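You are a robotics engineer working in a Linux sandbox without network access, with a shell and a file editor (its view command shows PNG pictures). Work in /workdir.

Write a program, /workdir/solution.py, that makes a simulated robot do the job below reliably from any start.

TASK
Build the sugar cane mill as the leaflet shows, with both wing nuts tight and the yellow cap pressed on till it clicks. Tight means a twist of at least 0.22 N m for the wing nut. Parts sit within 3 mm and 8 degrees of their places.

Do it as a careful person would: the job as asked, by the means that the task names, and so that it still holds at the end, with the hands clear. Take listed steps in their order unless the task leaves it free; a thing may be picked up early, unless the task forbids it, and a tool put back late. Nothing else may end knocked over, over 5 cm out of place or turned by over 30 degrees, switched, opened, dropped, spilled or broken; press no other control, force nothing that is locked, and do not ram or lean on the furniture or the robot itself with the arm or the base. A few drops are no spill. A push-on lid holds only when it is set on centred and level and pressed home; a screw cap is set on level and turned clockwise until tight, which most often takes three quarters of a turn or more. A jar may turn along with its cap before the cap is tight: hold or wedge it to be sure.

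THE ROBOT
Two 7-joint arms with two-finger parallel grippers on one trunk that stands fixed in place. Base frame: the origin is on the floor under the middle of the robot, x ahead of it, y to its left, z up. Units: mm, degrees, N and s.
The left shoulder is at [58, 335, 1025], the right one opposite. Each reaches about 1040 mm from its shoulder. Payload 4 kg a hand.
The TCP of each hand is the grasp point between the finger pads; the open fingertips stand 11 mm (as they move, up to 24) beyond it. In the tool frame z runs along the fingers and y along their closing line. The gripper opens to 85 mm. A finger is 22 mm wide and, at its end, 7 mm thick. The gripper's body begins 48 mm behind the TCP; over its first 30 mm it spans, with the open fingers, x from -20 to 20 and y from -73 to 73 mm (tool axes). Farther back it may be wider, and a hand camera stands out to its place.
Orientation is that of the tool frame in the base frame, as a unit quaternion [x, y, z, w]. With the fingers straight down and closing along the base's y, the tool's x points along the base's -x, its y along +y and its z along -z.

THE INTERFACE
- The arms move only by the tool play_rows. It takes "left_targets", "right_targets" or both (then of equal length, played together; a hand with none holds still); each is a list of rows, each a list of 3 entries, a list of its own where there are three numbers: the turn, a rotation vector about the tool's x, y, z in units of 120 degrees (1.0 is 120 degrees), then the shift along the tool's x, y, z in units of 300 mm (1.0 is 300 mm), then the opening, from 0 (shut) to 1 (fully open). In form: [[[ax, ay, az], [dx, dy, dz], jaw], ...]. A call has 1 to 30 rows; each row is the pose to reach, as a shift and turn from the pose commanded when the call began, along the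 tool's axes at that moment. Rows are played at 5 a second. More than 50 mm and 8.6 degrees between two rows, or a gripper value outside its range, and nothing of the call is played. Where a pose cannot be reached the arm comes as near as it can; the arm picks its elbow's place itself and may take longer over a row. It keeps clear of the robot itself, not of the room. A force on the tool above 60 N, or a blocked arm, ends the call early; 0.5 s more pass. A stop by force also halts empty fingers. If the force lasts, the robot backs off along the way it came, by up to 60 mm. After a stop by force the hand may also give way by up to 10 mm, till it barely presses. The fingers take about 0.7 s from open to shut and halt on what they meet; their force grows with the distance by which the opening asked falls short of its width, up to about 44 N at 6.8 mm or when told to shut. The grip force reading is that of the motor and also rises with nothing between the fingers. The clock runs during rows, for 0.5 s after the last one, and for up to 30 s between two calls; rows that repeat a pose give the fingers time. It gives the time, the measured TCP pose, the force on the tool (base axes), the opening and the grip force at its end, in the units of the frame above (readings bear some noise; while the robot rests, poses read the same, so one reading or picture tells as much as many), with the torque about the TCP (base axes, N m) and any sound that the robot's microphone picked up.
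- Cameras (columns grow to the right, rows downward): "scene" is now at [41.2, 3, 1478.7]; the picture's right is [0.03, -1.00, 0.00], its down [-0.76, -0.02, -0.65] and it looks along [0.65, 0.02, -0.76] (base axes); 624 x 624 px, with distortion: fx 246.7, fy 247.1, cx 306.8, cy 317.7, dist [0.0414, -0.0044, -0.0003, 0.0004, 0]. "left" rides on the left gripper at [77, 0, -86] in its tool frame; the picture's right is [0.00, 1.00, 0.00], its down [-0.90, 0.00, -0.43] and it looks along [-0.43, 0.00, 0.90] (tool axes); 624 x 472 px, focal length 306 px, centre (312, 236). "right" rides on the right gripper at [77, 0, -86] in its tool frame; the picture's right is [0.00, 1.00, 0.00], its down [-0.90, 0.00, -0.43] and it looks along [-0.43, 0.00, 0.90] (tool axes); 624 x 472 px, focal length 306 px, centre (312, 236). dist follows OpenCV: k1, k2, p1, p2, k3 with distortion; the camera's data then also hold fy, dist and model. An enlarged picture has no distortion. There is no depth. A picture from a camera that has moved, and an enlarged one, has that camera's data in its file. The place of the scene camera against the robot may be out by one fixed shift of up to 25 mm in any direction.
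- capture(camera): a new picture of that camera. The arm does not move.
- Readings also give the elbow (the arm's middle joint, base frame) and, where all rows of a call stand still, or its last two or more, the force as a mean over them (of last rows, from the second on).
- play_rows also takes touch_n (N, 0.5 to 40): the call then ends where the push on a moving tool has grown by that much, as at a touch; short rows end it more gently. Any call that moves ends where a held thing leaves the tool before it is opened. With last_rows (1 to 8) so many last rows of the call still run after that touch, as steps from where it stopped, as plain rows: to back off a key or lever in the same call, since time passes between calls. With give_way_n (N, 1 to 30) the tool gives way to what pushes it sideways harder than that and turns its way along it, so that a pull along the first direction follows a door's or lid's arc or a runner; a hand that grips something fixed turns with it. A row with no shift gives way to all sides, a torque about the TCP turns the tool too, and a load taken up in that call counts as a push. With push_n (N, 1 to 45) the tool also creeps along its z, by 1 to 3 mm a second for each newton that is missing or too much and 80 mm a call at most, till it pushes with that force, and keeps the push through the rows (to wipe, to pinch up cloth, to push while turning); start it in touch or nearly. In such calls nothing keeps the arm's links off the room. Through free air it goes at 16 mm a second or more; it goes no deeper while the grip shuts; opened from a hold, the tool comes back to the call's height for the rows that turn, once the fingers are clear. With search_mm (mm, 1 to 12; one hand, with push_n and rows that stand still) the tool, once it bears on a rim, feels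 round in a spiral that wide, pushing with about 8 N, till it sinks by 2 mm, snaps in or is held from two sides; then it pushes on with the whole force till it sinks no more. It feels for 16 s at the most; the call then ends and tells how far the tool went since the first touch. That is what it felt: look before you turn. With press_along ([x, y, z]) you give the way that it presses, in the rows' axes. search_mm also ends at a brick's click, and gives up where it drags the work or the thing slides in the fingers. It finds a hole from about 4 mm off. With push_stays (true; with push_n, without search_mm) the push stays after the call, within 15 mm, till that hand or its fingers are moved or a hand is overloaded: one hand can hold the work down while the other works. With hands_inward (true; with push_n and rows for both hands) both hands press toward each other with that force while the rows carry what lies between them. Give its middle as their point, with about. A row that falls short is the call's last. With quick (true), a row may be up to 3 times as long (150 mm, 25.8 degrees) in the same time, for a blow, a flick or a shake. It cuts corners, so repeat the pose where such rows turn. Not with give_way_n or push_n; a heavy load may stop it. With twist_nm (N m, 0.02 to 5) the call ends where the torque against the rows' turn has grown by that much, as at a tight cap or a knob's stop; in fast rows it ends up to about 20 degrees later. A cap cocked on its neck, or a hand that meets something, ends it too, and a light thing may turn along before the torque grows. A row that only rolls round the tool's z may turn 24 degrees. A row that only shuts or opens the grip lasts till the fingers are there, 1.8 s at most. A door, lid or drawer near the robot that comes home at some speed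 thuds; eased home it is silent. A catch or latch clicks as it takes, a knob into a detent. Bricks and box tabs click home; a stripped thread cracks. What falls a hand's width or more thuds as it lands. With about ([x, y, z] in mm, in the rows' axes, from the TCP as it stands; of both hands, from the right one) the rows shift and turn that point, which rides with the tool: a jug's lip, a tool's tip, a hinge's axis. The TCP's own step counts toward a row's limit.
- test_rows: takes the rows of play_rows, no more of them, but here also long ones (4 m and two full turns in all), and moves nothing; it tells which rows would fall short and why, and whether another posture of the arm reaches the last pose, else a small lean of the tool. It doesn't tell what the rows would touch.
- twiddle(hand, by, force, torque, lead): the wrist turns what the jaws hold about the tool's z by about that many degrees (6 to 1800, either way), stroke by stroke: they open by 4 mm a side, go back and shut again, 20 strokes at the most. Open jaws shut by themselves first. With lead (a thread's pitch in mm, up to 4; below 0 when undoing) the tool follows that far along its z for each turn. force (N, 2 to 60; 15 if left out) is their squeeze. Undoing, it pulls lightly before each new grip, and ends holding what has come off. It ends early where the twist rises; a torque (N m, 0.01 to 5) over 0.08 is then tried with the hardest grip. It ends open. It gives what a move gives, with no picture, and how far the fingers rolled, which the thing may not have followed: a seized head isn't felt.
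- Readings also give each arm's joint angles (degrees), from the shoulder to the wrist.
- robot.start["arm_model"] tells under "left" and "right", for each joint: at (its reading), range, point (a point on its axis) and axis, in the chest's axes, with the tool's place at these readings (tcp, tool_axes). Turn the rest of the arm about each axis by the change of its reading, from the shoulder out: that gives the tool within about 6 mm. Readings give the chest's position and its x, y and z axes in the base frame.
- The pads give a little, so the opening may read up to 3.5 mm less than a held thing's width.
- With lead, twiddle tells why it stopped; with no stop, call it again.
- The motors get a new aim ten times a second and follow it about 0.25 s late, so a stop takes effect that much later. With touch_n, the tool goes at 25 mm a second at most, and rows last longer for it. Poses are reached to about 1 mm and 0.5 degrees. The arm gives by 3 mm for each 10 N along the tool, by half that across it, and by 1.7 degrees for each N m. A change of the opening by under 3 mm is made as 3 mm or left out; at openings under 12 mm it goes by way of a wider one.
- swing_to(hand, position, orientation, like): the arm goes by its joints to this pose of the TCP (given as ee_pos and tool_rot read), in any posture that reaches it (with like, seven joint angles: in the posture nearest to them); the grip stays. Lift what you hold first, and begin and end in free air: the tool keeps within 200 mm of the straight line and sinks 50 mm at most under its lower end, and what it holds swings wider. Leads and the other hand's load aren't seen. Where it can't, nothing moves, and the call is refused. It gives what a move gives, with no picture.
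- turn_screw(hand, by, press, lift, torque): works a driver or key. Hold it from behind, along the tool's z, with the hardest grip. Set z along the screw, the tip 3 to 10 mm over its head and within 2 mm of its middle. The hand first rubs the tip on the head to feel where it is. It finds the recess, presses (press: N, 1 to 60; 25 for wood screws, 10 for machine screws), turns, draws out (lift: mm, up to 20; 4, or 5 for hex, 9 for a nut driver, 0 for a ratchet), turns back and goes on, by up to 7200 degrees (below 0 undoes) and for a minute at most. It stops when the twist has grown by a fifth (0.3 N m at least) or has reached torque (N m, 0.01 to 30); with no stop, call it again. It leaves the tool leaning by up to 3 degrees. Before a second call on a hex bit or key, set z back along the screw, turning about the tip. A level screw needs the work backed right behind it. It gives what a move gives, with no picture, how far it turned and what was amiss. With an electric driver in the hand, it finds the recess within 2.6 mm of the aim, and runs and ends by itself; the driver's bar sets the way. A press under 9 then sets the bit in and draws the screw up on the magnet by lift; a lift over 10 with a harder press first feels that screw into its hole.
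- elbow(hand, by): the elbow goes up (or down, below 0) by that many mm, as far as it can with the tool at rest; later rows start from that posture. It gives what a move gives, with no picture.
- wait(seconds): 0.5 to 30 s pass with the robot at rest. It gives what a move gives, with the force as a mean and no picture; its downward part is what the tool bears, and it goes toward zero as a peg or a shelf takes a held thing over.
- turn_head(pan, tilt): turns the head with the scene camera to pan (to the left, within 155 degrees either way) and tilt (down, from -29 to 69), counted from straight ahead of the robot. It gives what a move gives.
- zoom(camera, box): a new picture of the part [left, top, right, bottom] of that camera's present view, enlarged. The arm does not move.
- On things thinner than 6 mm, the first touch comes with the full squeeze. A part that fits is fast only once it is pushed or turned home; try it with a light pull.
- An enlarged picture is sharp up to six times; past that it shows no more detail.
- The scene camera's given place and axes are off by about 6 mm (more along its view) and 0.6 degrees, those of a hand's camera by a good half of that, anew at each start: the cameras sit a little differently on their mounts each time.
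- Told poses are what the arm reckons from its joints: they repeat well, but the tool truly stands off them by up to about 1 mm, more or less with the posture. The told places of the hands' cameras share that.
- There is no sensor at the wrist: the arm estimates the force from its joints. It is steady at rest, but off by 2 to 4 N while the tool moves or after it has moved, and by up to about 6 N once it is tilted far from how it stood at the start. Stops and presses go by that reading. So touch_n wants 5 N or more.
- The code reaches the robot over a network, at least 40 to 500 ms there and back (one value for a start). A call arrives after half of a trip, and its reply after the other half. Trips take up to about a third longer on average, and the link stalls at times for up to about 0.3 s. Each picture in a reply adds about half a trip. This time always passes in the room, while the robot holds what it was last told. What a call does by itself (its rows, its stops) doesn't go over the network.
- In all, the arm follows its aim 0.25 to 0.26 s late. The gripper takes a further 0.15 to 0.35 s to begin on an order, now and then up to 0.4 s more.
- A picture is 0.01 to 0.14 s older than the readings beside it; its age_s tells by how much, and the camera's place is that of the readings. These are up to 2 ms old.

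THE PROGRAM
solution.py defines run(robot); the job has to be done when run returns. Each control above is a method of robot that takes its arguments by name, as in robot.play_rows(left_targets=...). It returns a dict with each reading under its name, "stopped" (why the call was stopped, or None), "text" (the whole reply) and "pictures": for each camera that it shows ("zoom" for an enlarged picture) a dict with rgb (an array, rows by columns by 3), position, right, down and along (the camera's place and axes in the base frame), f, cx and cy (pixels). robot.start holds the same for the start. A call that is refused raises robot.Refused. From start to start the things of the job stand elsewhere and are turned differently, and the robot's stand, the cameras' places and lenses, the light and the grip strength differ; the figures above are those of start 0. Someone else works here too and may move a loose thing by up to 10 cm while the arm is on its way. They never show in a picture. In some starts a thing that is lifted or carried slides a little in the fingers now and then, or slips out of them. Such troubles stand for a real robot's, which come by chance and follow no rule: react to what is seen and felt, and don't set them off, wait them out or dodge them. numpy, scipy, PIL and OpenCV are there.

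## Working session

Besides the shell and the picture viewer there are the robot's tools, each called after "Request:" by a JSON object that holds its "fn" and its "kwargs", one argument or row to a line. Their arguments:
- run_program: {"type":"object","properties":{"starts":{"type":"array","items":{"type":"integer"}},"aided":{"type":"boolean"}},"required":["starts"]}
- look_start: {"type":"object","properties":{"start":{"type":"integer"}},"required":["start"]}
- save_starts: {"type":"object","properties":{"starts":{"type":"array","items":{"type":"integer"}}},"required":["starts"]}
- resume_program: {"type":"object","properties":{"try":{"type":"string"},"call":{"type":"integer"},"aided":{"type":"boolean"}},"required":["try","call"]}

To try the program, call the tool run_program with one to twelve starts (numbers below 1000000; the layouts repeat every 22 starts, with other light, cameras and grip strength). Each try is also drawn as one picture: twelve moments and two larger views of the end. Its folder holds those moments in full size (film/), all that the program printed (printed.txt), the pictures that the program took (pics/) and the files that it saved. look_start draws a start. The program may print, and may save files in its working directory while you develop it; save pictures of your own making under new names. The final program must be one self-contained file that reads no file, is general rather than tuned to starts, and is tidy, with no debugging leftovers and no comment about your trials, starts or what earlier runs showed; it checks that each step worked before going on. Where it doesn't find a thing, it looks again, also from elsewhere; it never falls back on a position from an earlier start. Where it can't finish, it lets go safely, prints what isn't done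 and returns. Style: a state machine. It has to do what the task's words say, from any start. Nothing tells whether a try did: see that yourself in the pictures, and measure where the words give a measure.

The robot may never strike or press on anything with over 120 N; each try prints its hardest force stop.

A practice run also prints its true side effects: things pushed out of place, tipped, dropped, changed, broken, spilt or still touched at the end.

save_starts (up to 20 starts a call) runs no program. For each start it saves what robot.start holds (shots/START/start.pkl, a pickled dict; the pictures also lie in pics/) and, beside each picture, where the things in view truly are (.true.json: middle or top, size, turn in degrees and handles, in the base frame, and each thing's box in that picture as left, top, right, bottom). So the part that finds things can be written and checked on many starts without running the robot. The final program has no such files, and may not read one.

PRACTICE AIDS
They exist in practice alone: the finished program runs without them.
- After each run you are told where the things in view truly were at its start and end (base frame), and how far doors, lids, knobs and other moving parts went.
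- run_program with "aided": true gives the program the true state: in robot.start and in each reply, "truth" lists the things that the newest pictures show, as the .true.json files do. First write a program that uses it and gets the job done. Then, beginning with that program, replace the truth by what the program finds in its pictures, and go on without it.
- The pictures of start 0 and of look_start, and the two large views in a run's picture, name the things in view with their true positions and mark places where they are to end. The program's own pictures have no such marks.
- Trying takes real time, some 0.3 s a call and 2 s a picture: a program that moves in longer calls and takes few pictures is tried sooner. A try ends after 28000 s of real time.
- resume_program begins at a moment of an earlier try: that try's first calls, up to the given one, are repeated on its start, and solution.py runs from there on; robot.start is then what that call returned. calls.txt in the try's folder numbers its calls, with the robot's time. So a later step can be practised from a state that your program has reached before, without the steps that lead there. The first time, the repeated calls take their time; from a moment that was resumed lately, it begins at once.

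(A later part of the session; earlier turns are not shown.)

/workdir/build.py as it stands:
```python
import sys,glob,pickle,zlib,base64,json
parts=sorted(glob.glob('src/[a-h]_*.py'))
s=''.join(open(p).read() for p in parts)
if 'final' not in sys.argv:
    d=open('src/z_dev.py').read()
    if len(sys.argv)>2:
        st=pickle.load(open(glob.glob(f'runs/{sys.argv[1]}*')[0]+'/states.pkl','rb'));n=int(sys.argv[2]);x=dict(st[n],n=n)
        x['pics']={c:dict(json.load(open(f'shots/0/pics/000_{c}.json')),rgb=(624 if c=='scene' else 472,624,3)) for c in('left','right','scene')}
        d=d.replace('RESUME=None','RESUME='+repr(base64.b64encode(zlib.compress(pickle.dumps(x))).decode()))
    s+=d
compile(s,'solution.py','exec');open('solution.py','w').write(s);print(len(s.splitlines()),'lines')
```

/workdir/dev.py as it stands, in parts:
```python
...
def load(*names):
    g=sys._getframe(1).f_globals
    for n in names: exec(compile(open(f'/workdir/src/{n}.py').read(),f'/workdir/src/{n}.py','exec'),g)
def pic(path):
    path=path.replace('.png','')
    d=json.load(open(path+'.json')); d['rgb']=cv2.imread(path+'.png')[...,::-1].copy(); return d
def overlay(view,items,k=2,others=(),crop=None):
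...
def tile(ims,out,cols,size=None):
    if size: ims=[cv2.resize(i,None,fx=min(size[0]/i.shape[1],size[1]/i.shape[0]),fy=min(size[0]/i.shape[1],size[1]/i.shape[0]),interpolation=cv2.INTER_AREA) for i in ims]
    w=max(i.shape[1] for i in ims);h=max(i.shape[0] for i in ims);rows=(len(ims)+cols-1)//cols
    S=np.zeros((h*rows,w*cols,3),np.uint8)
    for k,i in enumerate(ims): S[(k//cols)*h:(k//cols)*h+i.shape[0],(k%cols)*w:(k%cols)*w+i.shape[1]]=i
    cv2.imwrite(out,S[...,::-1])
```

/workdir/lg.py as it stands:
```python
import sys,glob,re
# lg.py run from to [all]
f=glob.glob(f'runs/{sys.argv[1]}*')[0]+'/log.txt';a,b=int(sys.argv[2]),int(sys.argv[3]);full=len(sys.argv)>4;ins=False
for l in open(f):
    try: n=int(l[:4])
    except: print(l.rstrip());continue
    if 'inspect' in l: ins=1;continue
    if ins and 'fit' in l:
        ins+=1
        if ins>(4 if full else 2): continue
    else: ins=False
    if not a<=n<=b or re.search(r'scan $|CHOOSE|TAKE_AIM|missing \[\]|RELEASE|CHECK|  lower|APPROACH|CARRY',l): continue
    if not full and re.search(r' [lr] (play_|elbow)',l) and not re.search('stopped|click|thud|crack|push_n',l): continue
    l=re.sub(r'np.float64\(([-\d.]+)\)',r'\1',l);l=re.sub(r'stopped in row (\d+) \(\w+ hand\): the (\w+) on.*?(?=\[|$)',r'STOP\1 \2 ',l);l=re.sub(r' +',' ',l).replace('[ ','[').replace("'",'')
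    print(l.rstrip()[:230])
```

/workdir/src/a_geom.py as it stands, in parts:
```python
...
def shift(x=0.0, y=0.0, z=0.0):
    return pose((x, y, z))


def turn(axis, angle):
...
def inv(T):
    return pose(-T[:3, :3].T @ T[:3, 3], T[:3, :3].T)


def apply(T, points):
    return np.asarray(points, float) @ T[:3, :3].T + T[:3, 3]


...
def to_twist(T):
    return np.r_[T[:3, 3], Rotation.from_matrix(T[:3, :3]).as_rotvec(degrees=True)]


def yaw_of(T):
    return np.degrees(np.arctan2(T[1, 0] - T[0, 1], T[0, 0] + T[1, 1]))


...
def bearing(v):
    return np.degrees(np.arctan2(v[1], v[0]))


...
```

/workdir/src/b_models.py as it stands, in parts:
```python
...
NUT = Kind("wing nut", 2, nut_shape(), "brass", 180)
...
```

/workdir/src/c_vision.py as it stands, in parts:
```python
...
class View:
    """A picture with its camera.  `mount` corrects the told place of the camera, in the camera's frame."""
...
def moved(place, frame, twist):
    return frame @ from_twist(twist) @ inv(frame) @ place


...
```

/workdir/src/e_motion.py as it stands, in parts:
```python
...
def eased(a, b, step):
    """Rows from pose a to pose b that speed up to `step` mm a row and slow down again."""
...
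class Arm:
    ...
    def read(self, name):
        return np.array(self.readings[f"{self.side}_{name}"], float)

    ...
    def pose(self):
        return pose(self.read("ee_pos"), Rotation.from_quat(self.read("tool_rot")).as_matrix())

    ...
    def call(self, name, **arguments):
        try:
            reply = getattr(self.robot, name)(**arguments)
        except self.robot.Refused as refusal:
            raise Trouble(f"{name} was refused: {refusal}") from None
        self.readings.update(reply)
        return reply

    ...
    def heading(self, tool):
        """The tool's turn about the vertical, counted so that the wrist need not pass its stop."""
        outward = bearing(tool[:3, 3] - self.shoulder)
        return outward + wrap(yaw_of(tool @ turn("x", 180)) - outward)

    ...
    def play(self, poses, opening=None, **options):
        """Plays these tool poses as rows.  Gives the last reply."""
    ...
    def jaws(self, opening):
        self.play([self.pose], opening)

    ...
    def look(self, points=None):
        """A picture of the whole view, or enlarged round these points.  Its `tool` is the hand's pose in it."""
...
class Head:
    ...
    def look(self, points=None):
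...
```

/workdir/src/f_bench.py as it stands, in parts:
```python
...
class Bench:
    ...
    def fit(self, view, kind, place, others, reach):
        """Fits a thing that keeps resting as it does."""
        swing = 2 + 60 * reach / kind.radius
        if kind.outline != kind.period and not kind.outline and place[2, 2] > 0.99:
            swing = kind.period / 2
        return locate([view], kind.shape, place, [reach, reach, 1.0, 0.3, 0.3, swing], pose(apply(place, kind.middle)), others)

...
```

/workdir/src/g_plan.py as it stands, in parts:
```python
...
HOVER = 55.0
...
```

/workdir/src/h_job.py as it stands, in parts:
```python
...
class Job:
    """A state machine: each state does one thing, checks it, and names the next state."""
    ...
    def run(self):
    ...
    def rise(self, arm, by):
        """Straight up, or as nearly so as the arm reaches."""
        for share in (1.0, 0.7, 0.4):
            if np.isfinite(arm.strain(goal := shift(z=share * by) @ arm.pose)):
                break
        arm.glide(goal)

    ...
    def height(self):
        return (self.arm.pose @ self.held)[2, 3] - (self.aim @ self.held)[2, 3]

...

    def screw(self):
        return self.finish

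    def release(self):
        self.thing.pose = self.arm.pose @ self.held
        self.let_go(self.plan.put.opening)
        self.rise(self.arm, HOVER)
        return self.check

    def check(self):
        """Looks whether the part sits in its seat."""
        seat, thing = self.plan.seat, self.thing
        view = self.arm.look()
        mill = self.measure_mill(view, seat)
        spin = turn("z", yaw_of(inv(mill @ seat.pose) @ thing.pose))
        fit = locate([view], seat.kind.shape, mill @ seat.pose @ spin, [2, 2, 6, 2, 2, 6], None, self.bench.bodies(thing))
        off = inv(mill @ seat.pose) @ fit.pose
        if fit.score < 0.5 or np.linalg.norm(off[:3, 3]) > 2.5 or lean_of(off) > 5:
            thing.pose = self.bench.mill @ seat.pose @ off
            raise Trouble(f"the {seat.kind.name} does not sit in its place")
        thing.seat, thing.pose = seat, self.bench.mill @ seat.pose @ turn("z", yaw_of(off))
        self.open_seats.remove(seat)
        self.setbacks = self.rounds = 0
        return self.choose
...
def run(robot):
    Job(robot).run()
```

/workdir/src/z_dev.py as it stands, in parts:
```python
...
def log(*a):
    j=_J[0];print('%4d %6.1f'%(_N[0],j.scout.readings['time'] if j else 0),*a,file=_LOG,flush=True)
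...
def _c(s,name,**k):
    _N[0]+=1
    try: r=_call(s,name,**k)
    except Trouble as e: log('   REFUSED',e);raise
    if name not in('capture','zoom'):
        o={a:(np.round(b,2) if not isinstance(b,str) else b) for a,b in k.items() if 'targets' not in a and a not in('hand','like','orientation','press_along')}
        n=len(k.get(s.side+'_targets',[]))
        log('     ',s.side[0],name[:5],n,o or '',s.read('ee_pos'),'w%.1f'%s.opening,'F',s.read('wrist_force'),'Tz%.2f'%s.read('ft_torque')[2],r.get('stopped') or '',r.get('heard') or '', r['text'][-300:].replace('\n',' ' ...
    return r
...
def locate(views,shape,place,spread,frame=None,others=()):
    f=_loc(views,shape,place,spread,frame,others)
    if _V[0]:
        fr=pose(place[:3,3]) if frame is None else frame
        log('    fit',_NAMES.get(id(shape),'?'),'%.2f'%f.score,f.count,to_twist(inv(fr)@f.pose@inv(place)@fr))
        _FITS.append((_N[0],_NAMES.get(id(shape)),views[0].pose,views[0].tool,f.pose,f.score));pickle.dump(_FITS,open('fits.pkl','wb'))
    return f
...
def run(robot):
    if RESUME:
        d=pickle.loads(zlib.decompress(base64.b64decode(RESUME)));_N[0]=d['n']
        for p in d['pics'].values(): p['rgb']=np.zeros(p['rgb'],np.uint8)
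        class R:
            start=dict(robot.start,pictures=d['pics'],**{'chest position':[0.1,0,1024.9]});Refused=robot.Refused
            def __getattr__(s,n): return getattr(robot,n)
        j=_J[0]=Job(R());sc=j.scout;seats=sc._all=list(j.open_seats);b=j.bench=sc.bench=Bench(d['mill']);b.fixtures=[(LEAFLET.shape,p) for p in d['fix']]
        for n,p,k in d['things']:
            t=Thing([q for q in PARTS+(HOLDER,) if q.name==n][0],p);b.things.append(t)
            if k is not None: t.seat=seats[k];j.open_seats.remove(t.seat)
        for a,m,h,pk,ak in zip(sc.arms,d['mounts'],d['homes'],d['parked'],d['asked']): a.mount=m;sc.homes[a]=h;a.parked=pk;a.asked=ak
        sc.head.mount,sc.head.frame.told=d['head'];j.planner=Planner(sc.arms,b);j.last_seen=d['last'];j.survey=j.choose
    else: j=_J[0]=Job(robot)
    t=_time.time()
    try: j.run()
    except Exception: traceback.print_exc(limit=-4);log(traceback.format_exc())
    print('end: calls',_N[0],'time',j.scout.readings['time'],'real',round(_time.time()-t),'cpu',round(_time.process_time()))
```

```bash
cd /workdir && python - <<'E'
import re
def sub(f,a,b):
    s=open(f).read();assert s.count(a)==1,(f,a,s.count(a));open(f,'w').write(s.replace(a,b))
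sub('src/f_bench.py','[reach, reach, 1.0, 0.3, 0.3, swing]','[reach, reach, 0.0, 0.0, 0.0, swing]')
sub('src/h_job.py','''    def screw(self):
        return self.finish
''','''    def screw(self):
        """Turns the nut clockwise, by half turns, until it is tight."""
        arm = self.arm
        for _ in range(14):
            wound = arm.heading(arm.pose) - bearing(arm.pose[:3, 3] - arm.shoulder)
            axis = pose((arm.pose @ self.held)[:3, 3])
            rows = [moved(arm.pose, axis, np.array([0, 0, 0, 0, 0, -a])) for a in np.arange(6, wound + 100, 6)]
            stopped = arm.play(rows, push_n=6, twist_nm=0.25)["stopped"]
            arm.call("wait", seconds=0.5)
            log("height", self.height())
            arm.jaws(54)
            arm.call("wait", seconds=0.5)
            arm.look()
            if stopped:
                break
            axis = pose((arm.pose @ self.held)[:3, 3])
            arm.run([moved(arm.pose, axis, np.array([0, 0, 0, 0, 0, a])) for a in np.arange(7.5, 181, 7.5)])
            arm.jaws(0)
        self.held = None
        self.rise(arm, HOVER)
        arm.look()
        return self.finish
''')
sub('src/z_dev.py',"            if k is not None: t.seat=seats[k];j.open_seats.remove(t.seat)\n","            if k is not None: t.seat=seats[k];j.open_seats.remove(t.seat)\n            elif abs(apply(p,t.kind.hull.points)[:,2].min()-b.level)<5: t.pose=shift(z=b.level-apply(p,t.kind.hull.points)[:,2].min())@p\n")
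sub('src/z_dev.py',"if 'search_mm' in k or name=='twiddle' else '')","if 'search_mm' in k or name=='twiddle' else '','yaw%.1f'%s.heading(s.pose) if 'twist_nm' in k or name=='wait' else '')")
E
python build.py 009 309
```

```text
1968 lines
```

Request:
{"fn": "resume_program", "kwargs": {
  "try": "009_start3",
  "call": 309
}}

```text
start 3: the program ran to its end; ended at 720 s after 100 calls; force stops 0; side effects: none; picture: runs/010_start3/film.png
truly, at the start (base frame, mm): brass bush middle [765.0, 327.0, 729.0], turned -133.0 degrees; short roller middle [690.0, 267.0, 782.0], turned 160.0 degrees; red gear wheel middle [512.0, 1.0, 731.0], turned 38.0 degrees; brass bush middle [483.0, -248.0, 729.0], turned -123.0 degrees; long drive roller middle [659.0, 451.0, 796.0], turned 27.0 degrees; red gear wheel middle [710.0, -351.0, 731.0], turned -12.0 degrees; brass bush middle [511.0, -134.0, 729.0], turned 68.0 degrees; short roller middle [689.0, 358.0, 782.0], turned -61.0 degrees; red gear wheel middle [583.0, -392.0, 731.0], turned -17.0 degrees; cane guide middle [546.0, 203.0, 759.0], turned 3.0 degrees; top beam middle [777.0, 10.0, 728.0], turned -107.0 degrees; mill crank middle [584.0, -260.0, 755.0], turned 167.0 degrees; wing nut middle [501.0, 85.0, 730.0], turned -116.0 degrees; wing nut middle [517.0, 483.0, 730.0], turned -50.0 degrees; yellow shaft cap middle [845.0, -316.0, 728.0], turned 22.0 degrees
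truly, at the end (base frame, mm): short roller middle [640.0, -65.0, 815.0], turned 104.0 degrees; red gear wheel middle [512.0, 1.0, 731.0], turned 38.0 degrees; long drive roller middle [640.0, -10.0, 829.0], turned 1.0 degrees; red gear wheel middle [710.0, -351.0, 731.0], turned -12.0 degrees; short roller middle [640.0, 44.0, 816.0], turned -74.0 degrees; red gear wheel middle [583.0, -392.0, 731.0], turned -17.0 degrees; cane guide middle [598.0, 16.0, 795.0], turned -90.0 degrees; top beam middle [640.0, -11.0, 848.0], turned -90.0 degrees; mill crank middle [584.0, -260.0, 755.0], turned 167.0 degrees; wing nut middle [640.0, -126.0, 871.0], turned -59.0 degrees; wing nut middle [640.0, 106.0, 872.0], turned 27.0 degrees; yellow shaft cap middle [845.0, -316.0, 728.0], turned 22.0 degrees; wooden roller holder middle [541.0, 313.0, 731.0], turned -87.0 degrees
setback 359 screw stopped in row 1 (right hand): the held thing left the tool; the commanded pose is now the measured one
Not done: step 6, the wing nut is not mounted.
Not done: step 6, the wing nut is not mounted.
Not done: step 7, the gear is not mounted.
Not done: step 7, the gear is not mounted.
Not done: step 7, the gear is not mounted.
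Not done: step 8, the crank is not mounted.
Not done: step 9, the cap is not mounted.
end: calls 409 time 720.2 real 243 cpu 24
```

```bash
cd /workdir && python lg.py 010 309 410 all | cut -c1-250 | grep -v "fit wing nut 0.[0-6]"
```

```text
 309 522.9 plan wing nut [497.4 86.8 729.8] lean0 right w 18 tilt 0 roll 0 open 34 cost0.0 seat [0. -116. 97.] cpu0.6
 310 524.2 r play_ 1 [640.1 -18.2 923.2] w52.2 F [0.3 -0.9 -1. ] Tz-0.10
 311 527.6 r play_ 14 [498. 86.9 800.9] w58.1 F [0.3 -0.4 1. ] Tz0.03
 312 527.6 fit wing nut 0.83 610 [0. 0. 0. 0. -0. -0.]
 312 527.6 fit wing nut 0.83 609 [0. 0. 0. -0. -0. 0.2]
 312 527.6 plan wing nut [499.7 84.9 729.8] lean0 right w 18 tilt 0 roll 0 open 34 cost-2.0 seat [0. -116. 97.] cpu0.4
 312 527.6 GRASP wing nut
 313 532.0 r play_ 1 [500. 85.6 800.7] w34.0 F [-0.4 -0.4 0.9] Tz0.03
 314 534.8 r play_ 11 {touch_n: 8.0} [499.1 84.4 745.9] w33.7 F [-0.5 -0.9 1. ] Tz0.12
 315 536.1 r play_ 1 [499.2 84.4 746.3] w18.1 F [-0.4 -1. 1.5] Tz0.13
 316 539.7 r play_ 15 [641.4 -128.2 908.5] w18.1 F [0.7 -1. -0.1] Tz0.06
 316 539.7 INSERT wing nut
 317 539.7 fit wing nut 0.83 530 [3.3 -0. -0.7 -0.2 0.7 4.8]
 318 539.7 fit base 0.92 141 [0.2 2.2 3.2 -0.4 0.2 0.1]
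 319 541.6 r play_ 1 [639.1 -128.6 908.6] w18.1 F [1.3 -1.4 0.3] Tz-0.04
 320 542.6 r play_ 2 [639.1 -129.3 907.9] w18.1 F [1.9 -1. 0.2] Tz0.07
 321 543.5 r play_ 2 [639. -128.6 909.3] w18.1 F [1.2 -1.1 -1. ] Tz-0.12
 322 544.5 r play_ 2 [639.5 -129.8 896.1] w18.1 F [1.2 -0.5 1.1] Tz0.22
 323 545.5 r play_ 2 [639.4 -128.6 896.6] w18.1 F [1.5 -0.4 0.3] Tz0.12
 324 546.4 r play_ 2 [639.4 -129.2 896.8] w18.1 F [0.6 -0.4 -0.5] Tz0.07
 325 546.4 fit wing nut 0.83 529 [-0. 0. 0. -0. -0. -0.]
 326 546.4 fit base 0.83 144 [2.7 2.5 1.8 -0.6 -0.1 0.1]
 327 548.2 r play_ 1 [639.7 -129.1 895.5] w18.1 F [0.6 -0.8 0.1] Tz0.12
 328 549.1 r play_ 2 [638.6 -129.1 896.4] w18.1 F [0.6 0.2 0.6] Tz0.02
 329 550.1 r play_ 2 [638.8 -128.7 894.9] w18.1 F [0.1 -1.3 0.3] Tz0.02
 330 551.6 r play_ 5 {touch_n: 9.0} [638.4 -126.8 890.2] w18.1 F [-0.1 1. 0.9] Tz0.28 STOP5 force
 330 551.6 -> 8.44
 330 551.6 SCREW
 331 555.2 r play_ 15 {push_n: np.int64(6), twist_nm: 0.25} [640. -124.2 889.9] w18.1 F [-3.2 1.6 4.1] Tz0.22 yaw-74.9
 332 556.2 r wait 0 {seconds: 0.5} [640. -124.1 889.9] w18.1 F [-3. 1.6 4. ] Tz0.21 yaw-75.0
 332 556.2 height 8.117892023183344
 333 558.0 r play_ 1 [640. -124.2 889.9] w54.0 F [-0.6 -0.6 1.5] Tz0.20
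 334 559.1 r wait 0 {seconds: 0.5} [640. -124.2 889.9] w54.0 F [-0.6 -0.5 1.3] Tz0.21 yaw-75.0
 336 564.5 r play_ 24 [642.9 -130.4 887.4] w54.0 F [-0.1 -0.4 0.7] Tz0.10
 337 565.9 r play_ 1 [641.5 -130.8 887.3] w18.1 F [-3. -0.9 1.1] Tz0.15
 338 572.5 r play_ 30 {push_n: np.int64(6), twist_nm: 0.25} [639.7 -122.2 886.4] w18.1 F [-5.3 0.5 5.8] Tz0.08 yaw-74.5
 339 573.2 r play_ 1 {push_n: np.int64(6), twist_nm: 0.25} [640.1 -122.1 886.4] w18.1 F [-5.3 4.9 3.1] Tz0.09 yaw-80.7
 340 574.3 r wait 0 {seconds: 0.5} [640.1 -122.1 886.4] w18.1 F [-5.5 4.6 3.5] Tz0.06 yaw-80.7
 340 574.3 height 4.583147668056199
 341 576.0 r play_ 1 [640.1 -122.1 886.4] w53.6 F [-0.6 -0.8 0.6] Tz0.06
 342 577.1 r wait 0 {seconds: 0.5} [640.1 -122.1 886.4] w53.6 F [-0.8 -0.6 0.5] Tz0.06 yaw-80.7
 344 582.5 r play_ 24 [643.1 -133.1 884.3] w53.6 F [-0.8 -1.2 1.2] Tz0.11
 345 583.9 r play_ 1 [641.4 -133.5 884.2] w18.1 F [-3.6 -2.1 2.8] Tz0.06
 346 594.1 r play_ 30 {push_n: np.int64(6), twist_nm: 0.25} [639.5 -120. 883.3] w18.1 F [-5. 8.5 6.3] Tz0.06 yaw-80.8
 347 595.1 r wait 0 {seconds: 0.5} [639.5 -119.9 883.2] w18.1 F [-6.9 7.6 6.6] Tz0.14 yaw-80.9
 347 595.1 height 1.3308914425273315
 348 596.9 r play_ 1 [639.5 -119.8 883.3] w54.4 F [-0.6 -0.5 0.9] Tz0.16
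 349 598.0 r wait 0 {seconds: 0.5} [639.5 -119.8 883.2] w54.4 F [-0.6 -0.4 1. ] Tz0.15 yaw-81.0
 351 603.4 r play_ 24 [643. -132.7 879.5] w54.4 F [1.1 -0.2 -0.2] Tz0.21
 352 604.8 r play_ 1 [641.3 -132.6 881.4] w18.1 F [-1.8 -1. 3.2] Tz0.13
 353 613.7 r play_ 30 {push_n: np.int64(6), twist_nm: 0.25} [639.6 -120.8 881.3] w17.8 F [-4.6 7.9 6.4] Tz0.13 yaw-80.6
 354 614.8 r wait 0 {seconds: 0.5} [639.6 -120.8 881.3] w17.8 F [-4.7 8. 6.5] Tz0.11 yaw-80.7
 354 614.8 height -0.6028002965950918
 355 616.5 r play_ 1 [639.6 -120.7 881.2] w54.4 F [0.4 -0.7 0.6] Tz0.06
 356 617.6 r wait 0 {seconds: 0.5} [639.6 -120.7 881.3] w54.4 F [0.4 -0.8 0.3] Tz0.06 yaw-80.7
 358 623.1 r play_ 24 [642.2 -132.1 877.7] w54.4 F [0.9 -0.7 0.3] Tz0.14
 359 624.9 r play_ 1 [641.5 -132.5 881.3] w17.8 F [-1.1 -1.7 0.4] Tz0.19 stopped in row 1 (right hand): the held thing left the tool; the commanded pose is now the measured one
 359 624.9 setback stopped in row 1 (right hand): the held thing left the tool; the commanded pose is now the measured one
 359 624.9 LOSE
 360 626.1 r play_ 1 [642.3 -132.4 881.3] w34.4 F [0.9 -1. -0.4] Tz0.15
 361 626.9 r play_ 1 [642.7 -132.2 884.9] w34.4 F [0.4 -1.4 -0.5] Tz0.16
 362 631.5 r play_ 20 [582.3 -132.1 921.1] w84.7 F [0.2 0.7 -0.2] Tz0.05
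 363 631.5 missing [wing nut] cpu3.6
 364 635.9 r play_ 1 [582.3 -132.1 921. ] w84.7 F [0. 0.5 -0.1] Tz0.05
 365 638.1 r play_ 8 [483.4 -132.9 982.3] w84.7 F [-0.2 -0.7 -0.1] Tz0.06
 366 638.1 missing [wing nut] cpu3.7
 367 642.7 r play_ 1 [483.6 -132.9 982.2] w84.7 F [-0.3 -0.7 0.1] Tz0.06
 368 645.6 r play_ 12 [379. -411.3 1005.2] w84.7 F [0.7 0.2 0.8] Tz0.07
 370 645.6 plan wing nut [517.6 481.8 729.8] lean0 left w 18 tilt 0 roll 0 open 34 cost0.5 seat [0. 116. 97.] cpu12.2
 371 651.3 l play_ 1 [291. 565.2 1003.4] w74.0 F [-1.5 -0.7 0.5] Tz0.31
 372 654.9 l play_ 15 [517.8 481.7 800.9] w58.1 F [-0.7 -0.8 0.8] Tz0.16
 373 654.9 fit wing nut 0.77 611 [0. -0. -0. -0. -0. -0.]
 373 654.9 fit wing nut 0.77 611 [0.6 -0.2 -0. -0. -0. -1.4]
 373 654.9 plan wing nut [517.4 481.9 729.8] lean0 left w 18 tilt 0 roll 0 open 34 cost-2.0 seat [0. 116. 97.] cpu0.5
 373 654.9 GRASP wing nut
 374 659.0 l play_ 1 [516.5 481.7 801.2] w34.0 F [-0.5 -0.9 0.7] Tz0.21
 375 661.9 l play_ 12 {touch_n: 8.0} [517.8 481.8 745.7] w34.0 F [-1.3 -1. 1.8] Tz0.16
 376 663.1 l play_ 1 [517.7 481.8 745.7] w18.1 F [-1.3 -1. 1.9] Tz0.17
 377 667.5 l play_ 19 [640.2 103.4 907.5] w18.1 F [-1.1 0.3 0.9] Tz0.23
 377 667.5 INSERT wing nut
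 378 667.5 fit wing nut 0.80 518 [-0.2 0. -1.3 0.5 -0.4 0.2]
 379 667.5 fit base 0.72 177 [-0.4 0.7 0.7 -0.3 -0.1 0.5]
 380 669.5 l play_ 1 [641.5 105. 908. ] w18.1 F [-1.6 0.4 0.6] Tz0.15
 381 670.5 l play_ 2 [640.5 104.8 907.3] w18.1 F [-1.1 0.4 0.1] Tz0.31
 382 671.5 l play_ 2 [641.4 104.7 898.4] w18.1 F [-1.4 0.4 0.7] Tz0.16
 383 671.5 fit wing nut 0.78 518 [-0. -0. 0.1 0.1 -0. -0.1]
 384 671.5 fit base 0.71 140 [1.5 0.5 2.4 -0.5 0.1 -0. ]
 385 673.5 l play_ 1 [641.9 103.7 897. ] w18.1 F [-0.9 0.7 -0.1] Tz0.22
 386 675.0 l play_ 5 {touch_n: 9.0} [640.1 105.4 889.4] w18.1 F [-2.8 1.8 1.7] Tz0.22 STOP5 force
 386 675.0 -> 6.4
 386 675.0 SCREW
 387 680.2 l play_ 17 {push_n: np.int64(6), twist_nm: 0.25} [640.3 105.1 888.9] w18.1 F [-5.6 2.5 4.9] Tz0.16 yaw-117.0
 388 681.2 l wait 0 {seconds: 0.5} [640.3 105.1 888.9] w18.1 F [-5.2 2.1 4.4] Tz0.16 yaw-117.0
 388 681.2 height 5.895886540699053
 389 683.0 l play_ 1 [640.3 105.1 888.9] w53.6 F [-0.4 -0.3 -0.2] Tz0.14
 390 684.1 l wait 0 {seconds: 0.5} [640.3 105.1 888.9] w53.6 F [-0.4 -0.4 -0.2] Tz0.13 yaw-117.1
 392 689.5 l play_ 24 [641. 103.9 885.9] w53.6 F [-1.3 0.1 0.7] Tz0.39
 393 691.1 l play_ 1 [639.9 104.5 885.7] w18.1 F [-3.9 0.7 1.5] Tz0.46
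 394 697.7 l play_ 30 {push_n: np.int64(6), twist_nm: 0.25} [640.5 105.3 884.9] w18.1 F [-4.3 2.7 5. ] Tz0.20 yaw-116.8
 395 698.7 l wait 0 {seconds: 0.5} [640.5 105.3 884.9] w18.1 F [-4.5 3. 5.2] Tz0.18 yaw-117.1
 395 698.7 height 1.8992456766692385
 396 700.5 l play_ 1 [640.5 105.4 884.8] w53.6 F [-0.9 -0.6 0.3] Tz0.18
 397 701.5 l wait 0 {seconds: 0.5} [640.5 105.4 884.9] w53.6 F [-0.8 -0.5 0.3] Tz0.16 yaw-117.1
 399 707.0 l play_ 24 [641.5 104.9 881.7] w53.6 F [0.6 -0.4 0.1] Tz-0.05
 400 708.4 l play_ 1 [640.2 104.9 881.5] w18.1 F [-2. 0.7 0.7] Tz0.05
 401 709.6 l play_ 30 {push_n: np.int64(6), twist_nm: 0.25} [640.2 105. 881.5] w18.1 F [-2.2 0.4 0.8] Tz0.26 stopped in row 4 (left hand): the torque grew by the amount asked; the commanded pose is now the measured one yaw52.0
 402 710.6 l wait 0 {seconds: 0.5} [640.2 105. 881.4] w18.1 F [-1.8 0.2 0.5] Tz0.28 yaw51.8
 402 710.6 height -1.598089192684256
 403 712.0 l play_ 1 [640.2 105. 881.5] w54.4 F [-1.8 0.3 0.4] Tz0.26
 404 713.0 l wait 0 {seconds: 0.5} [640.2 105. 881.5] w54.4 F [-1.9 0.3 0.3] Tz0.27 yaw51.8
 406 714.7 l play_ 5 [640.4 104.8 936.7] w54.4 F [-2.7 -0.3 0.7] Tz0.21
 407 714.7 FINISH
 408 715.6 l play_ 1 [640.2 104.7 936.2] w54.4 F [-2.7 -0.2 0.7] Tz0.20
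 409 720.2 l play_ 20 [289.6 564.2 1004.7] w54.4 F [-1.2 0. 0.8] Tz0.05
```

```bash
cd /workdir && python - <<'E'
s=open('build.py').read()
s=s.replace("    s+=d\n","    s+=d\n    import os\n    if os.environ.get('EXP'): s+=open(os.environ['EXP']).read()\n")
open('build.py','w').write(s)
E
cat > e1.py <<'E'

def raw(arm,cmd,poses,**o):
    tw=[to_twist(inv(cmd)@t) for t in poses]
    r=arm.call('play_rows',**{arm.side+'_targets':[[(t[3:]/120).tolist(),(t[:3]/300).tolist(),arm.asked/85] for t in tw]},**o)
    c=arm.pose if r['stopped'] else poses[-1]
    e=to_twist(inv(pose(c[:3,3]))@arm.pose@inv(c)@pose(c[:3,3]))
    log('ERR',np.array2string(e,precision=2),'move',(poses[-1]-cmd)[:3,3])
    return c
_scr=Job.screw
def screw(self):
    arm=self.arm
    axis=pose((arm.pose@self.held)[:3,3]);cmd=arm.pose
    rot=lambda T,a,dz=0:shift(z=dz)@moved(T,axis,np.array([0,0,0,0,0,a],float))
    wound=arm.heading(arm.pose)-bearing(arm.pose[:3,3]-arm.shoulder)
    cmd=raw(arm,cmd,[rot(cmd,-a,-a/360*1.25) for a in np.arange(6,wound+100,6)][:30])
    for k in range(16):
        arm.asked=54;cmd=raw(arm,cmd,[cmd]);arm.look()
        cmd=raw(arm,cmd,[rot(cmd,a,1.0*(k==0)) for a in np.arange(7.5,181,7.5)])
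        arm.asked=0;cmd=raw(arm,cmd,[cmd])
        t0=arm.read('ft_torque')[2]
        n=_N[0]
        cmd=raw(arm,cmd,[rot(cmd,-a,-a/360*1.25) for a in np.arange(6,181,6)],twist_nm=0.45)
        if arm.readings['stopped']: break
    for k in range(25):
        arm.call('wait',seconds=0.5);a=arm.read('ft_torque')[2]
        if k%3==0:
            arm.asked=30;raw(arm,cmd,[cmd]);log('HELD TORQUE',a-arm.read('ft_torque')[2]);arm.look();arm.asked=0;raw(arm,cmd,[cmd])
        cmd=raw(arm,cmd,[rot(cmd,-1.5),rot(cmd,-3)])
        if abs(arm.read('ft_torque')[2])>2.5 or arm.readings.get('heard'): break
    arm.asked=54;cmd=raw(arm,cmd,[cmd]);self.held=None
    cmd=raw(arm,cmd,eased(cmd,shift(z=60)@cmd,30));arm.look()
    rng=np.random.default_rng(0)
    for k in range(5):
        for d in ([*rng.uniform(-30,30,2),30],[0,0,-15],[0,0,-8],[0.7,0,-4],[0,-0.7,-3]):
            cmd=raw(arm,cmd,eased(cmd,pose(d)@cmd,24))
    return self.finish
Job.screw=screw
_ch=Job.choose
def choose(self):
    self.bench.things=[t for t in self.bench.things if not(t.kind is NUT and t.pose[1,3]<200)]
    self.scout.search=lambda *a:None
    self.bench.missing=lambda:[]
    return _ch(self)
Job.choose=choose
E
EXP=e1.py python build.py 009 309
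```

```text
2012 lines
```

Request:
{"fn": "resume_program", "kwargs": {
  "try": "009_start3",
  "call": 309
}}

```text
start 3: the program ran to its end; ended at 708 s after 146 calls; force stops 0; side effects: none; picture: runs/011_start3/film.png
truly, at the start (base frame, mm): brass bush middle [765.0, 327.0, 729.0], turned -133.0 degrees; short roller middle [690.0, 267.0, 782.0], turned 160.0 degrees; red gear wheel middle [512.0, 1.0, 731.0], turned 38.0 degrees; brass bush middle [483.0, -248.0, 729.0], turned -123.0 degrees; long drive roller middle [659.0, 451.0, 796.0], turned 27.0 degrees; red gear wheel middle [710.0, -351.0, 731.0], turned -12.0 degrees; brass bush middle [511.0, -134.0, 729.0], turned 68.0 degrees; short roller middle [689.0, 358.0, 782.0], turned -61.0 degrees; red gear wheel middle [583.0, -392.0, 731.0], turned -17.0 degrees; cane guide middle [546.0, 203.0, 759.0], turned 3.0 degrees; top beam middle [777.0, 10.0, 728.0], turned -107.0 degrees; mill crank middle [584.0, -260.0, 755.0], turned 167.0 degrees; wing nut middle [501.0, 85.0, 730.0], turned -116.0 degrees; wing nut middle [517.0, 483.0, 730.0], turned -50.0 degrees; yellow shaft cap middle [845.0, -316.0, 728.0], turned 22.0 degrees
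truly, at the end (base frame, mm): short roller middle [641.0, -64.0, 815.0], turned 104.0 degrees; red gear wheel middle [512.0, 1.0, 731.0], turned 38.0 degrees; long drive roller middle [640.0, -10.0, 829.0], turned 1.0 degrees; red gear wheel middle [710.0, -351.0, 731.0], turned -12.0 degrees; short roller middle [640.0, 44.0, 816.0], turned -74.0 degrees; red gear wheel middle [583.0, -392.0, 731.0], turned -17.0 degrees; cane guide middle [598.0, 16.0, 795.0], turned -90.0 degrees; top beam middle [640.0, -11.0, 848.0], turned -90.0 degrees; mill crank middle [584.0, -260.0, 755.0], turned 167.0 degrees; wing nut middle [501.0, 85.0, 730.0], turned -116.0 degrees; wing nut middle [640.0, 106.0, 872.0], turned 122.0 degrees; yellow shaft cap middle [845.0, -316.0, 728.0], turned 22.0 degrees; wooden roller holder middle [541.0, 313.0, 731.0], turned -87.0 degrees
Not done: step 6, the wing nut is not mounted.
Not done: step 6, the wing nut is not mounted.
Not done: step 7, the gear is not mounted.
Not done: step 7, the gear is not mounted.
Not done: step 7, the gear is not mounted.
Not done: step 8, the crank is not mounted.
Not done: step 9, the cap is not mounted.
end: calls 455 time 708.0 real 197 cpu 7
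```

```bash
cd /workdir && python lg.py 011 322 460 all | cut -c1-170 | grep -v "fit wing nut 0.[0-6]" | awk '/ERR/{ if ($1>=418) print; next} {if ($1<370) print}'
```

```text
 322 549.5 l play_ 2 [638.6 105.4 908.3] w18.1 F [-2. 0.6 -0.1] Tz0.08
 323 550.4 l play_ 2 [639.6 104.2 908. ] w18.1 F [-2.1 0.9 0.1] Tz0.06
 324 551.2 l play_ 1 [638.1 104.8 899.7] w18.1 F [-2.5 1.3 0.2] Tz0.22
 325 552.1 l play_ 2 [639.5 104.8 899.8] w18.1 F [-2.3 1.2 0.3] Tz0.34
 326 553.1 l play_ 2 [638.4 104.7 901. ] w18.1 F [-2.3 1.4 -0.3] Tz0.17
 327 553.1 fit wing nut 0.78 520 [-0. 0. 0. 0. 0. -0.1]
 328 553.1 fit base 0.75 166 [-0.3 0.6 0.3 -0.1 0. 0.5]
 329 555.1 l play_ 1 [641.7 104.8 899.2] w18.1 F [-2.1 1. 0.7] Tz0.08
 330 556.2 l play_ 2 [641.5 105. 899.2] w18.1 F [-1.8 1.3 0.7] Tz0.05
 331 557.1 l play_ 2 [640.9 105.1 900. ] w18.1 F [-1.5 1.3 0.7] Tz0.21
 332 558.8 l play_ 5 {touch_n: 9.0} [641.3 105.3 891.1] w18.1 F [-1.4 0.8 1.9] Tz0.36 STOP5 force
 332 558.8 -> 5.55
 333 562.8 l play_ 17 [640.2 104.3 890.6] w18.1 F [-3.1 1.1 1.2] Tz0.27
 334 564.0 l play_ 1 [641.1 104.6 890.6] w54.0 F [0.2 0.7 1.3] Tz0.22
 336 569.5 l play_ 24 [640.4 105.8 892.1] w54.0 F [-1.6 0.1 1.1] Tz0.35
 337 571.0 l play_ 1 [640.3 105.8 892.1] w18.1 F [-2.6 0.4 1.3] Tz0.31
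 338 577.6 l play_ 30 {twist_nm: 0.45} [639.9 104.3 891.4] w18.1 F [-3.5 0.5 0.8] Tz0.33 yaw-116.9
 339 579.0 l play_ 1 [641.1 104.5 891.3] w54.0 F [0.2 -0.1 0.2] Tz0.12
 341 584.6 l play_ 24 [641. 105.1 891.2] w54.0 F [-0.8 0.7 0.7] Tz0.33
 342 586.1 l play_ 1 [640.4 105.7 890.9] w18.1 F [-2.8 2. 1.3] Tz0.25
 343 592.7 l play_ 30 {twist_nm: 0.45} [640. 104.6 890.3] w18.1 F [-5.3 1.5 1.1] Tz0.12 yaw-116.8
 344 594.5 l play_ 1 [639.9 104.6 890.3] w54.0 F [-1.3 0.7 0.7] Tz0.09
 346 599.9 l play_ 24 [641.1 105.3 890.2] w54.0 F [-1.1 0.5 -0.1] Tz0.11
 347 601.3 l play_ 1 [640.6 105.9 890.2] w18.1 F [-3.7 1.7 0.2] Tz-0.04
 348 602.9 l play_ 30 {twist_nm: 0.45} [640.8 105.7 890.1] w18.1 F [-2.5 0.2 -0.2] Tz0.15 stopped in row 4 (left hand): the torque grew by the amount asked; the commanded
 349 603.9 l wait 0 {seconds: 0.5} [640.8 105.7 890.1] w18.1 F [-2.3 -0.2 -0.2] Tz0.14 yaw43.7
 350 605.1 l play_ 1 [640.8 105.7 890.1] w30.0 F [-2. -0.4 -0.2] Tz0.18
 350 605.1 HELD TORQUE -0.03999999999999998
 352 606.5 l play_ 1 [640.8 105.7 890.1] w18.1 F [-2.1 -0.4 -0.1] Tz0.14
 353 607.5 l play_ 2 [640.8 105.7 890.1] w18.1 F [-1.5 -0.6 -0.4] Tz0.24
 354 608.5 l wait 0 {seconds: 0.5} [640.8 105.7 890.1] w18.1 F [-1.5 -0.5 -0.2] Tz0.24 yaw40.7
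 355 609.5 l play_ 2 [640.8 105.7 890. ] w18.1 F [-1.1 -0.6 -0.7] Tz0.21
 356 610.5 l wait 0 {seconds: 0.5} [640.8 105.7 890. ] w18.1 F [-1.1 -0.9 -0.7] Tz0.19 yaw37.8
 357 611.5 l play_ 2 [640.8 105.6 890. ] w18.1 F [-0.8 -1. -0.9] Tz0.16
 358 612.6 l wait 0 {seconds: 0.5} [640.8 105.6 890. ] w18.1 F [-0.7 -0.8 -0.8] Tz0.17 yaw34.7
 359 613.7 l play_ 1 [640.9 105.6 890. ] w29.6 F [-0.7 -0.8 -0.8] Tz0.15
 359 613.7 HELD TORQUE 0.020000000000000018
 361 615.2 l play_ 1 [640.8 105.6 890.1] w18.1 F [-0.8 -0.8 -0.9] Tz0.12
 362 616.1 l play_ 2 [640.9 105.6 890. ] w18.1 F [-0.4 -0.5 0.1] Tz0.18
 363 617.2 l wait 0 {seconds: 0.5} [640.9 105.6 890. ] w18.1 F [-0.3 -0.5 0.1] Tz0.17 yaw31.8
 364 618.2 l play_ 2 [640.9 105.6 890. ] w18.1 F [-0.6 -0.2 0.2] Tz0.27
 365 619.2 l wait 0 {seconds: 0.5} [640.9 105.6 890. ] w18.1 F [-0.5 -0.2 0.3] Tz0.26 yaw28.7
 366 620.2 l play_ 2 [640.9 105.5 890. ] w18.1 F [-0.5 -0.3 0.2] Tz0.31
 367 621.2 l wait 0 {seconds: 0.5} [640.9 105.5 890. ] w18.1 F [-0.3 -0.2 0.3] Tz0.31 yaw26.0
 368 622.4 l play_ 1 [640.9 105.6 890. ] w29.6 F [-0.3 -0.1 0.3] Tz0.22
 368 622.4 HELD TORQUE 0.09
 418 670.3 ERR [-0.31 -0.26 -0.3 -0.43 0.2 0.02] move [0. -0. 0.]
 420 672.3 ERR [-0.42 -0.33 -0.3 -0.17 -0.09 -0.06] move [0. -0. 0.]
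 422 674.5 ERR [-0.72 0.77 -0.2 -0.15 0.02 -0.07] move [0. 0. 0.]
 424 676.0 ERR [-1.02 0.07 -0.1 -0.26 0.05 -0.06] move [0. 0. 0.]
 425 676.9 ERR [-0.93 0.09 -0.1 -0.25 0.16 0.35] move [0. -0. 0.]
 426 678.3 ERR [-0.93 0.09 -0.1 -0.25 0.16 -0.15] move [0. 0. 0.]
 427 679.9 ERR [-1.03 0.49 0. -0.28 0.05 -0.15] move [0. 0. 60.]
 429 681.1 ERR [-1.35 0. 0. -0.28 0.05 -0.26] move [8.2 -13.8 30. ]
 430 682.1 ERR [-0.15 0.1 -0.1 -0.28 0.05 -0.15] move [-0. 0. -15.]
 431 682.8 ERR [-0.35 0.1 -0.4 -0.28 0.05 -0.15] move [0. -0. -8.]
 432 683.6 ERR [-0.85 0. -0.2 -0.28 0.05 -0.15] move [0.7 0. -4. ]
 433 684.4 ERR [-0.45 -0.3 -0.3 -0.28 0.05 -0.26] move [0. -0.7 -3. ]
 434 685.7 ERR [-0.61 0.11 -0.1 -0.28 0.05 -0.26] move [-27.5 -29. 30. ]
 435 686.7 ERR [-0.61 0.01 -0.4 -0.25 0.16 -0.15] move [-0. 0. -15.]
 436 687.4 ERR [-0.71 0.11 0. -0.25 0.16 -0.15] move [0. -0. -8.]
 437 688.2 ERR [-0.31 0.31 0.1 -0.25 0.16 -0.15] move [0.7 0. -4. ]
 438 689.0 ERR [-0.51 -0.39 0.1 -0.25 0.16 -0.26] move [0. -0.7 -3. ]
 439 690.3 ERR [-0.21 0.85 0.4 -0.39 0.08 -0.15] move [18.8 24.8 30. ]
 440 691.3 ERR [-0.31 0.75 -0.3 -0.25 0.16 -0.26] move [0. -0. -15.]
 441 692.0 ERR [-0.51 0.45 0. -0.25 0.16 -0.26] move [0. -0. -8.]
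 442 692.8 ERR [-1.21 0.75 -0.7 -0.25 0.16 -0.15] move [0.7 0. -4. ]
 443 693.6 ERR [-0.41 -0.65 -0.6 -0.25 0.16 -0.15] move [0. -0.7 -3. ]
 444 694.8 ERR [-0.4 0.78 0.2 -0.28 0.05 -0.15] move [6.4 13.8 30. ]
 445 695.7 ERR [-0.7 0.28 0. -0.25 0.16 -0.15] move [0. -0. -15.]
 446 696.5 ERR [-0.5 0.08 -0.3 -0.25 0.16 -0.15] move [0. -0. -8.]
 447 697.4 ERR [-0.4 0.08 0.6 -0.28 0.05 -0.26] move [0.7 0. -4. ]
 448 698.2 ERR [-0.3 -0.22 -0.3 -0.25 0.16 -0.26] move [0. -0.7 -3. ]
 449 699.6 ERR [-0.62 0.27 0.2 -0.28 0.05 -0.15] move [2.6 26.1 30. ]
 450 700.5 ERR [-0.92 -0.13 -0.1 -0.25 0.16 -0.26] move [0. -0. -15.]
 451 701.3 ERR [-0.72 0.07 0. -0.25 0.16 -0.15] move [0. -0. -8.]
 452 702.0 ERR [-0.82 -0.03 -0.7 -0.25 0.16 -0.15] move [0.7 0. -4. ]
 453 702.8 ERR [-0.62 -0.43 0.5 -0.25 0.16 -0.15] move [0. -0.7 -3. ]
```

```bash
cd /workdir && python lg.py 011 369 425 all | grep -E "HELD|wait" | cut -c1-130 | awk '{print $1,$(NF-1),$NF}' | tr '\n' ';'; ls runs/011_start3/pics | grep png | tr '\n' ' '; cat > q1.py <<'E'
from dev import *
load('a_geom','b_models','c_vision')
st=pickle.load(open('runs/009_start3/states.pkl','rb'))[309]
ims=[]
for f in sorted(glob.glob('runs/011_start3/pics/*left.png')):
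    n=int(os.path.basename(f)[:3])
    v=View(pic(f),st['mounts'][0])
    p=st['mill']@shift(0.5,117.5,101)
    if np.linalg.norm(v.eye-p[:3,3])>220: continue
    fits=[locate([v],NUT.shape,p@turn('z',a),[1.5,1.5,5,0.1,0.1,45]) for a in (0,90)];fit=max(fits,key=lambda f:f.score)
    print(n,round(fit.score,2),(inv(st['mill'])@fit.pose)[:3,3],round(yaw_of(fit.pose)),v.eye)
    ims.append(overlay(v,[(NUT.shape,fit.pose)],2,crop=60))
tile([ims[i] for i in (2,3,4,5,-2,-1)],'v/s.png',3,(400,400))
E
python q1.py
```

```text
372 Tz0.18 yaw22.7;374 Tz0.28 yaw19.8;376 Tz0.26 yaw16.8;377 TORQUE 0.0;381 Tz0.29 yaw13.7;383 Tz0.13 yaw11.0;385 Tz0.16 yaw7.6;386 TORQUE 0.0;390 Tz0.14 yaw4.8;392 Tz0.31 yaw2.1;394 Tz0.22 yaw-1.1;395 TORQUE 0.0;399 Tz0.16 yaw-4.2;401 Tz0.22 yaw-7.2;403 Tz0.18 yaw-10.4;404 TORQUE 0.009999999999999981;408 Tz0.22 yaw-13.0;410 Tz0.30 yaw-16.0;412 Tz0.36 yaw-19.2;413 TORQUE -0.010000000000000009;417 Tz0.21 yaw-22.3;419 Tz0.25 yaw-25.3;421 Tz0.28 yaw-28.4;422 TORQUE 0.08000000000000002;348_right.png 353_left.png 358_zoom.png 359_left.png 367_zoom.png 368_left.png 375_left.png 380_left.png 386_left.png 392_left.png 401_left.png 411_left.png 420_left.png 429_left.png 438_left.png 448_left.png 457_left.png 466_left.png 471_left.png 359 0.51 [  0.39 115.63 105.97] -38 [710.64  84.32 991.18]
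368 0.55 [ -0.96 116.09 103.47] -31 [710.6   85.32 983.04]
375 0.73 [ -0.64 117.45 102.1 ] 34 [606.64  36.62 972.94]
380 0.73 [ -0.66 117.16 102.28] 35 [606.64  36.83 973.44]
386 0.73 [ -0.63 117.2  101.13] 35 [605.83  36.43 972.25]
392 0.75 [ -0.56 117.12 102.66] 16 [693.24 157.77 973.02]
401 0.78 [ -0.53 116.72 101.57] 8 [701.24 148.49 972.92]
411 0.78 [ -0.98 116.61 101.3 ] -1 [707.1  137.95 972.81]
420 0.79 [ -1.08 116.53 101.69] -10 [711.25 127.61 973.02]
429 0.79 [ -0.9  116.64 101.4 ] -19 [714.36 116.13 972.72]
438 0.82 [ -1.38 116.82 101.02] -28 [715.06 104.82 972.62]
448 0.79 [ -1.04 116.9  100.88] -37 [714.43  92.84 972.32]
457 0.8 [ -1.12 116.91 100.9 ] -45 [711.58  81.71 972.42]
466 0.79 [ -1.04 116.86 101.14] 125 [706.42  71.38 972.81]
471 0.81 [ -1.29 117.03  99.3 ] 123 [ 704.02   67.72 1033.21]
```

```bash
cd /workdir && python - <<'E'
s=open('e1.py').read()
a=s.index("    for k in range(25):");b=s.index("    return self.finish")
s=s[:a]+'''    arm.call('wait',seconds=0.5);a=arm.read('ft_torque')[2]
    arm.asked=24;raw(arm,cmd,[cmd]);log('HELD TORQUE',a-arm.read('ft_torque')[2]);arm.look();arm.asked=0;raw(arm,cmd,[cmd])
    cmd=raw(arm,cmd,[rot(cmd,a) for a in range(5,61,5)]);arm.look()
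    for k in range(50):
        cmd=raw(arm,cmd,[rot(cmd,-1.5),rot(cmd,-3)]);log('RAMP',round(arm.heading(arm.pose),1),round(arm.heading(cmd),1),arm.read('ft_torque')[2],arm.opening)
        if k%8==7: arm.look()
        if abs(arm.read('ft_torque')[2])>2.2 or arm.readings.get('heard'): break
    arm.asked=54;cmd=raw(arm,cmd,[cmd]);self.held=None;arm.look()
    cmd=raw(arm,cmd,eased(cmd,shift(z=60)@cmd,30));arm.look()
'''+s[b:]
s=s.replace('twist_nm=0.45','twist_nm=0.65').replace("cmd=raw(arm,cmd,[cmd]);arm.look()\n        cmd=raw(arm,cmd,[rot(cmd,a,1","cmd=raw(arm,cmd,[cmd])\n        cmd=raw(arm,cmd,[rot(cmd,a,1")
open('e1.py','w').write(s)
E
EXP=e1.py python build.py 009 309
```

```text
2009 lines
```

Request:
{"fn": "resume_program", "kwargs": {
  "try": "009_start3",
  "call": 309
}}

```text
start 3: the program ran to its end; ended at 575 s after 27 calls; force stops 0; side effects: none; picture: runs/012_start3/film.png
truly, at the start (base frame, mm): brass bush middle [765.0, 327.0, 729.0], turned -133.0 degrees; short roller middle [690.0, 267.0, 782.0], turned 160.0 degrees; red gear wheel middle [512.0, 1.0, 731.0], turned 38.0 degrees; brass bush middle [483.0, -248.0, 729.0], turned -123.0 degrees; long drive roller middle [659.0, 451.0, 796.0], turned 27.0 degrees; red gear wheel middle [710.0, -351.0, 731.0], turned -12.0 degrees; brass bush middle [511.0, -134.0, 729.0], turned 68.0 degrees; short roller middle [689.0, 358.0, 782.0], turned -61.0 degrees; red gear wheel middle [583.0, -392.0, 731.0], turned -17.0 degrees; cane guide middle [546.0, 203.0, 759.0], turned 3.0 degrees; top beam middle [777.0, 10.0, 728.0], turned -107.0 degrees; mill crank middle [584.0, -260.0, 755.0], turned 167.0 degrees; wing nut middle [501.0, 85.0, 730.0], turned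 -116.0 degrees; wing nut middle [517.0, 483.0, 730.0], turned -50.0 degrees; yellow shaft cap middle [845.0, -316.0, 728.0], turned 22.0 degrees
truly, at the end (base frame, mm): short roller middle [641.0, -64.0, 815.0], turned 104.0 degrees; red gear wheel middle [512.0, 1.0, 731.0], turned 38.0 degrees; long drive roller middle [640.0, -10.0, 829.0], turned 1.0 degrees; red gear wheel middle [710.0, -351.0, 731.0], turned -12.0 degrees; short roller middle [640.0, 44.0, 816.0], turned -74.0 degrees; red gear wheel middle [583.0, -392.0, 731.0], turned -17.0 degrees; cane guide middle [598.0, 16.0, 795.0], turned -90.0 degrees; top beam middle [640.0, -11.0, 848.0], turned -90.0 degrees; mill crank middle [584.0, -260.0, 755.0], turned 167.0 degrees; wing nut middle [487.0, 79.0, 730.0], turned -115.0 degrees; wing nut middle [520.0, 85.0, 730.0], turned 176.0 degrees; yellow shaft cap middle [845.0, -316.0, 728.0], turned 22.0 degrees; wooden roller holder middle [541.0, 313.0, 731.0], turned -87.0 degrees
setback 321 insert the wing nut has shifted too far in the fingers
Not done: step 6, the wing nut is not mounted.
Not done: step 6, the wing nut is not mounted.
Not done: step 7, the gear is not mounted.
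Not done: step 7, the gear is not mounted.
Not done: step 7, the gear is not mounted.
Not done: step 8, the crank is not mounted.
Not done: step 9, the cap is not mounted.
Not done: no wing nut was found where a hand can take it.
end: calls 336 time 574.9 real 42 cpu 6
```

```bash
cd /workdir && python lg.py 012 309 336 all | cut -c1-170 | head -24
```

```text
 309 522.9 plan wing nut [517.6 481.8 729.8] lean0 left w 18 tilt 0 roll 0 open 34 cost0.5 seat [0. 116. 97.] cpu0.5
 310 524.2 r play_ 1 [640.4 -18. 922.8] w52.2 F [0.1 -1.1 -1.1] Tz-0.12
 311 528.9 r play_ 21 [378.9 -411.3 1005.8] w52.2 F [1.1 2.1 1.6] Tz0.10
 312 529.7 l play_ 1 [290.9 565.3 1003.1] w74.0 F [-0.6 -0.7 0.6] Tz0.10
 313 533.3 l play_ 15 [517.8 481. 800.8] w58.1 F [-0.9 -0.5 2.1] Tz0.26
 314 533.3 fit wing nut 0.76 612 [0. -0. -0. -0. -0. -0.]
 314 533.3 fit wing nut 0.76 611 [-0. 0. -0. -0. -0. -1.3]
 314 533.3 plan wing nut [517.4 481.8 729.8] lean0 left w 18 tilt 0 roll 0 open 34 cost-2.0 seat [0. 116. 97.] cpu0.2
 314 533.3 GRASP wing nut
 315 537.3 l play_ 1 [517. 481.8 801.6] w34.0 F [-0.6 -0.4 1.7] Tz0.28
 316 540.3 l play_ 12 {touch_n: 8.0} [517.4 482.4 745.2] w34.0 F [-1. 0.4 1.2] Tz0.17
 317 541.0 l play_ 1 {touch_n: 8.0} [517.6 481.9 746.4] w34.0 F [-1.1 0.2 0.9] Tz0.25
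 318 542.4 l play_ 1 [517.7 481.6 746.5] w18.1 F [-1.1 0.4 1.1] Tz0.22
 319 546.9 l play_ 19 [639.3 101.7 905.2] w18.1 F [-0.7 0.6 0.2] Tz0.38
 319 546.9 INSERT wing nut
 320 546.9 fit wing nut 0.79 513 [-0.1 0. -0.5 -0.3 -0.3 0.5]
 321 546.9 fit base 0.74 160 [-2.9 1.4 -3.1 -0. 0.3 -0.3]
 321 546.9 setback the wing nut has shifted too far in the fingers
 321 546.9 PUT_ASIDE
 322 549.4 l play_ 3 [639.3 103. 936.2] w18.1 F [-0.3 0.5 0.1] Tz0.35
 323 555.9 l play_ 29 [521.8 86.6 762.1] w18.1 F [0. 0.4 4.2] Tz0.17
 323 555.9 SET_DOWN
 324 555.9 fit wing nut 0.74 509 [0. -0. -0. -0.3 -0.1 0. ]
 325 557.2 l play_ 1 [518.9 87.6 764.1] w18.1 F [-0.6 0.1 1.1] Tz0.32
```

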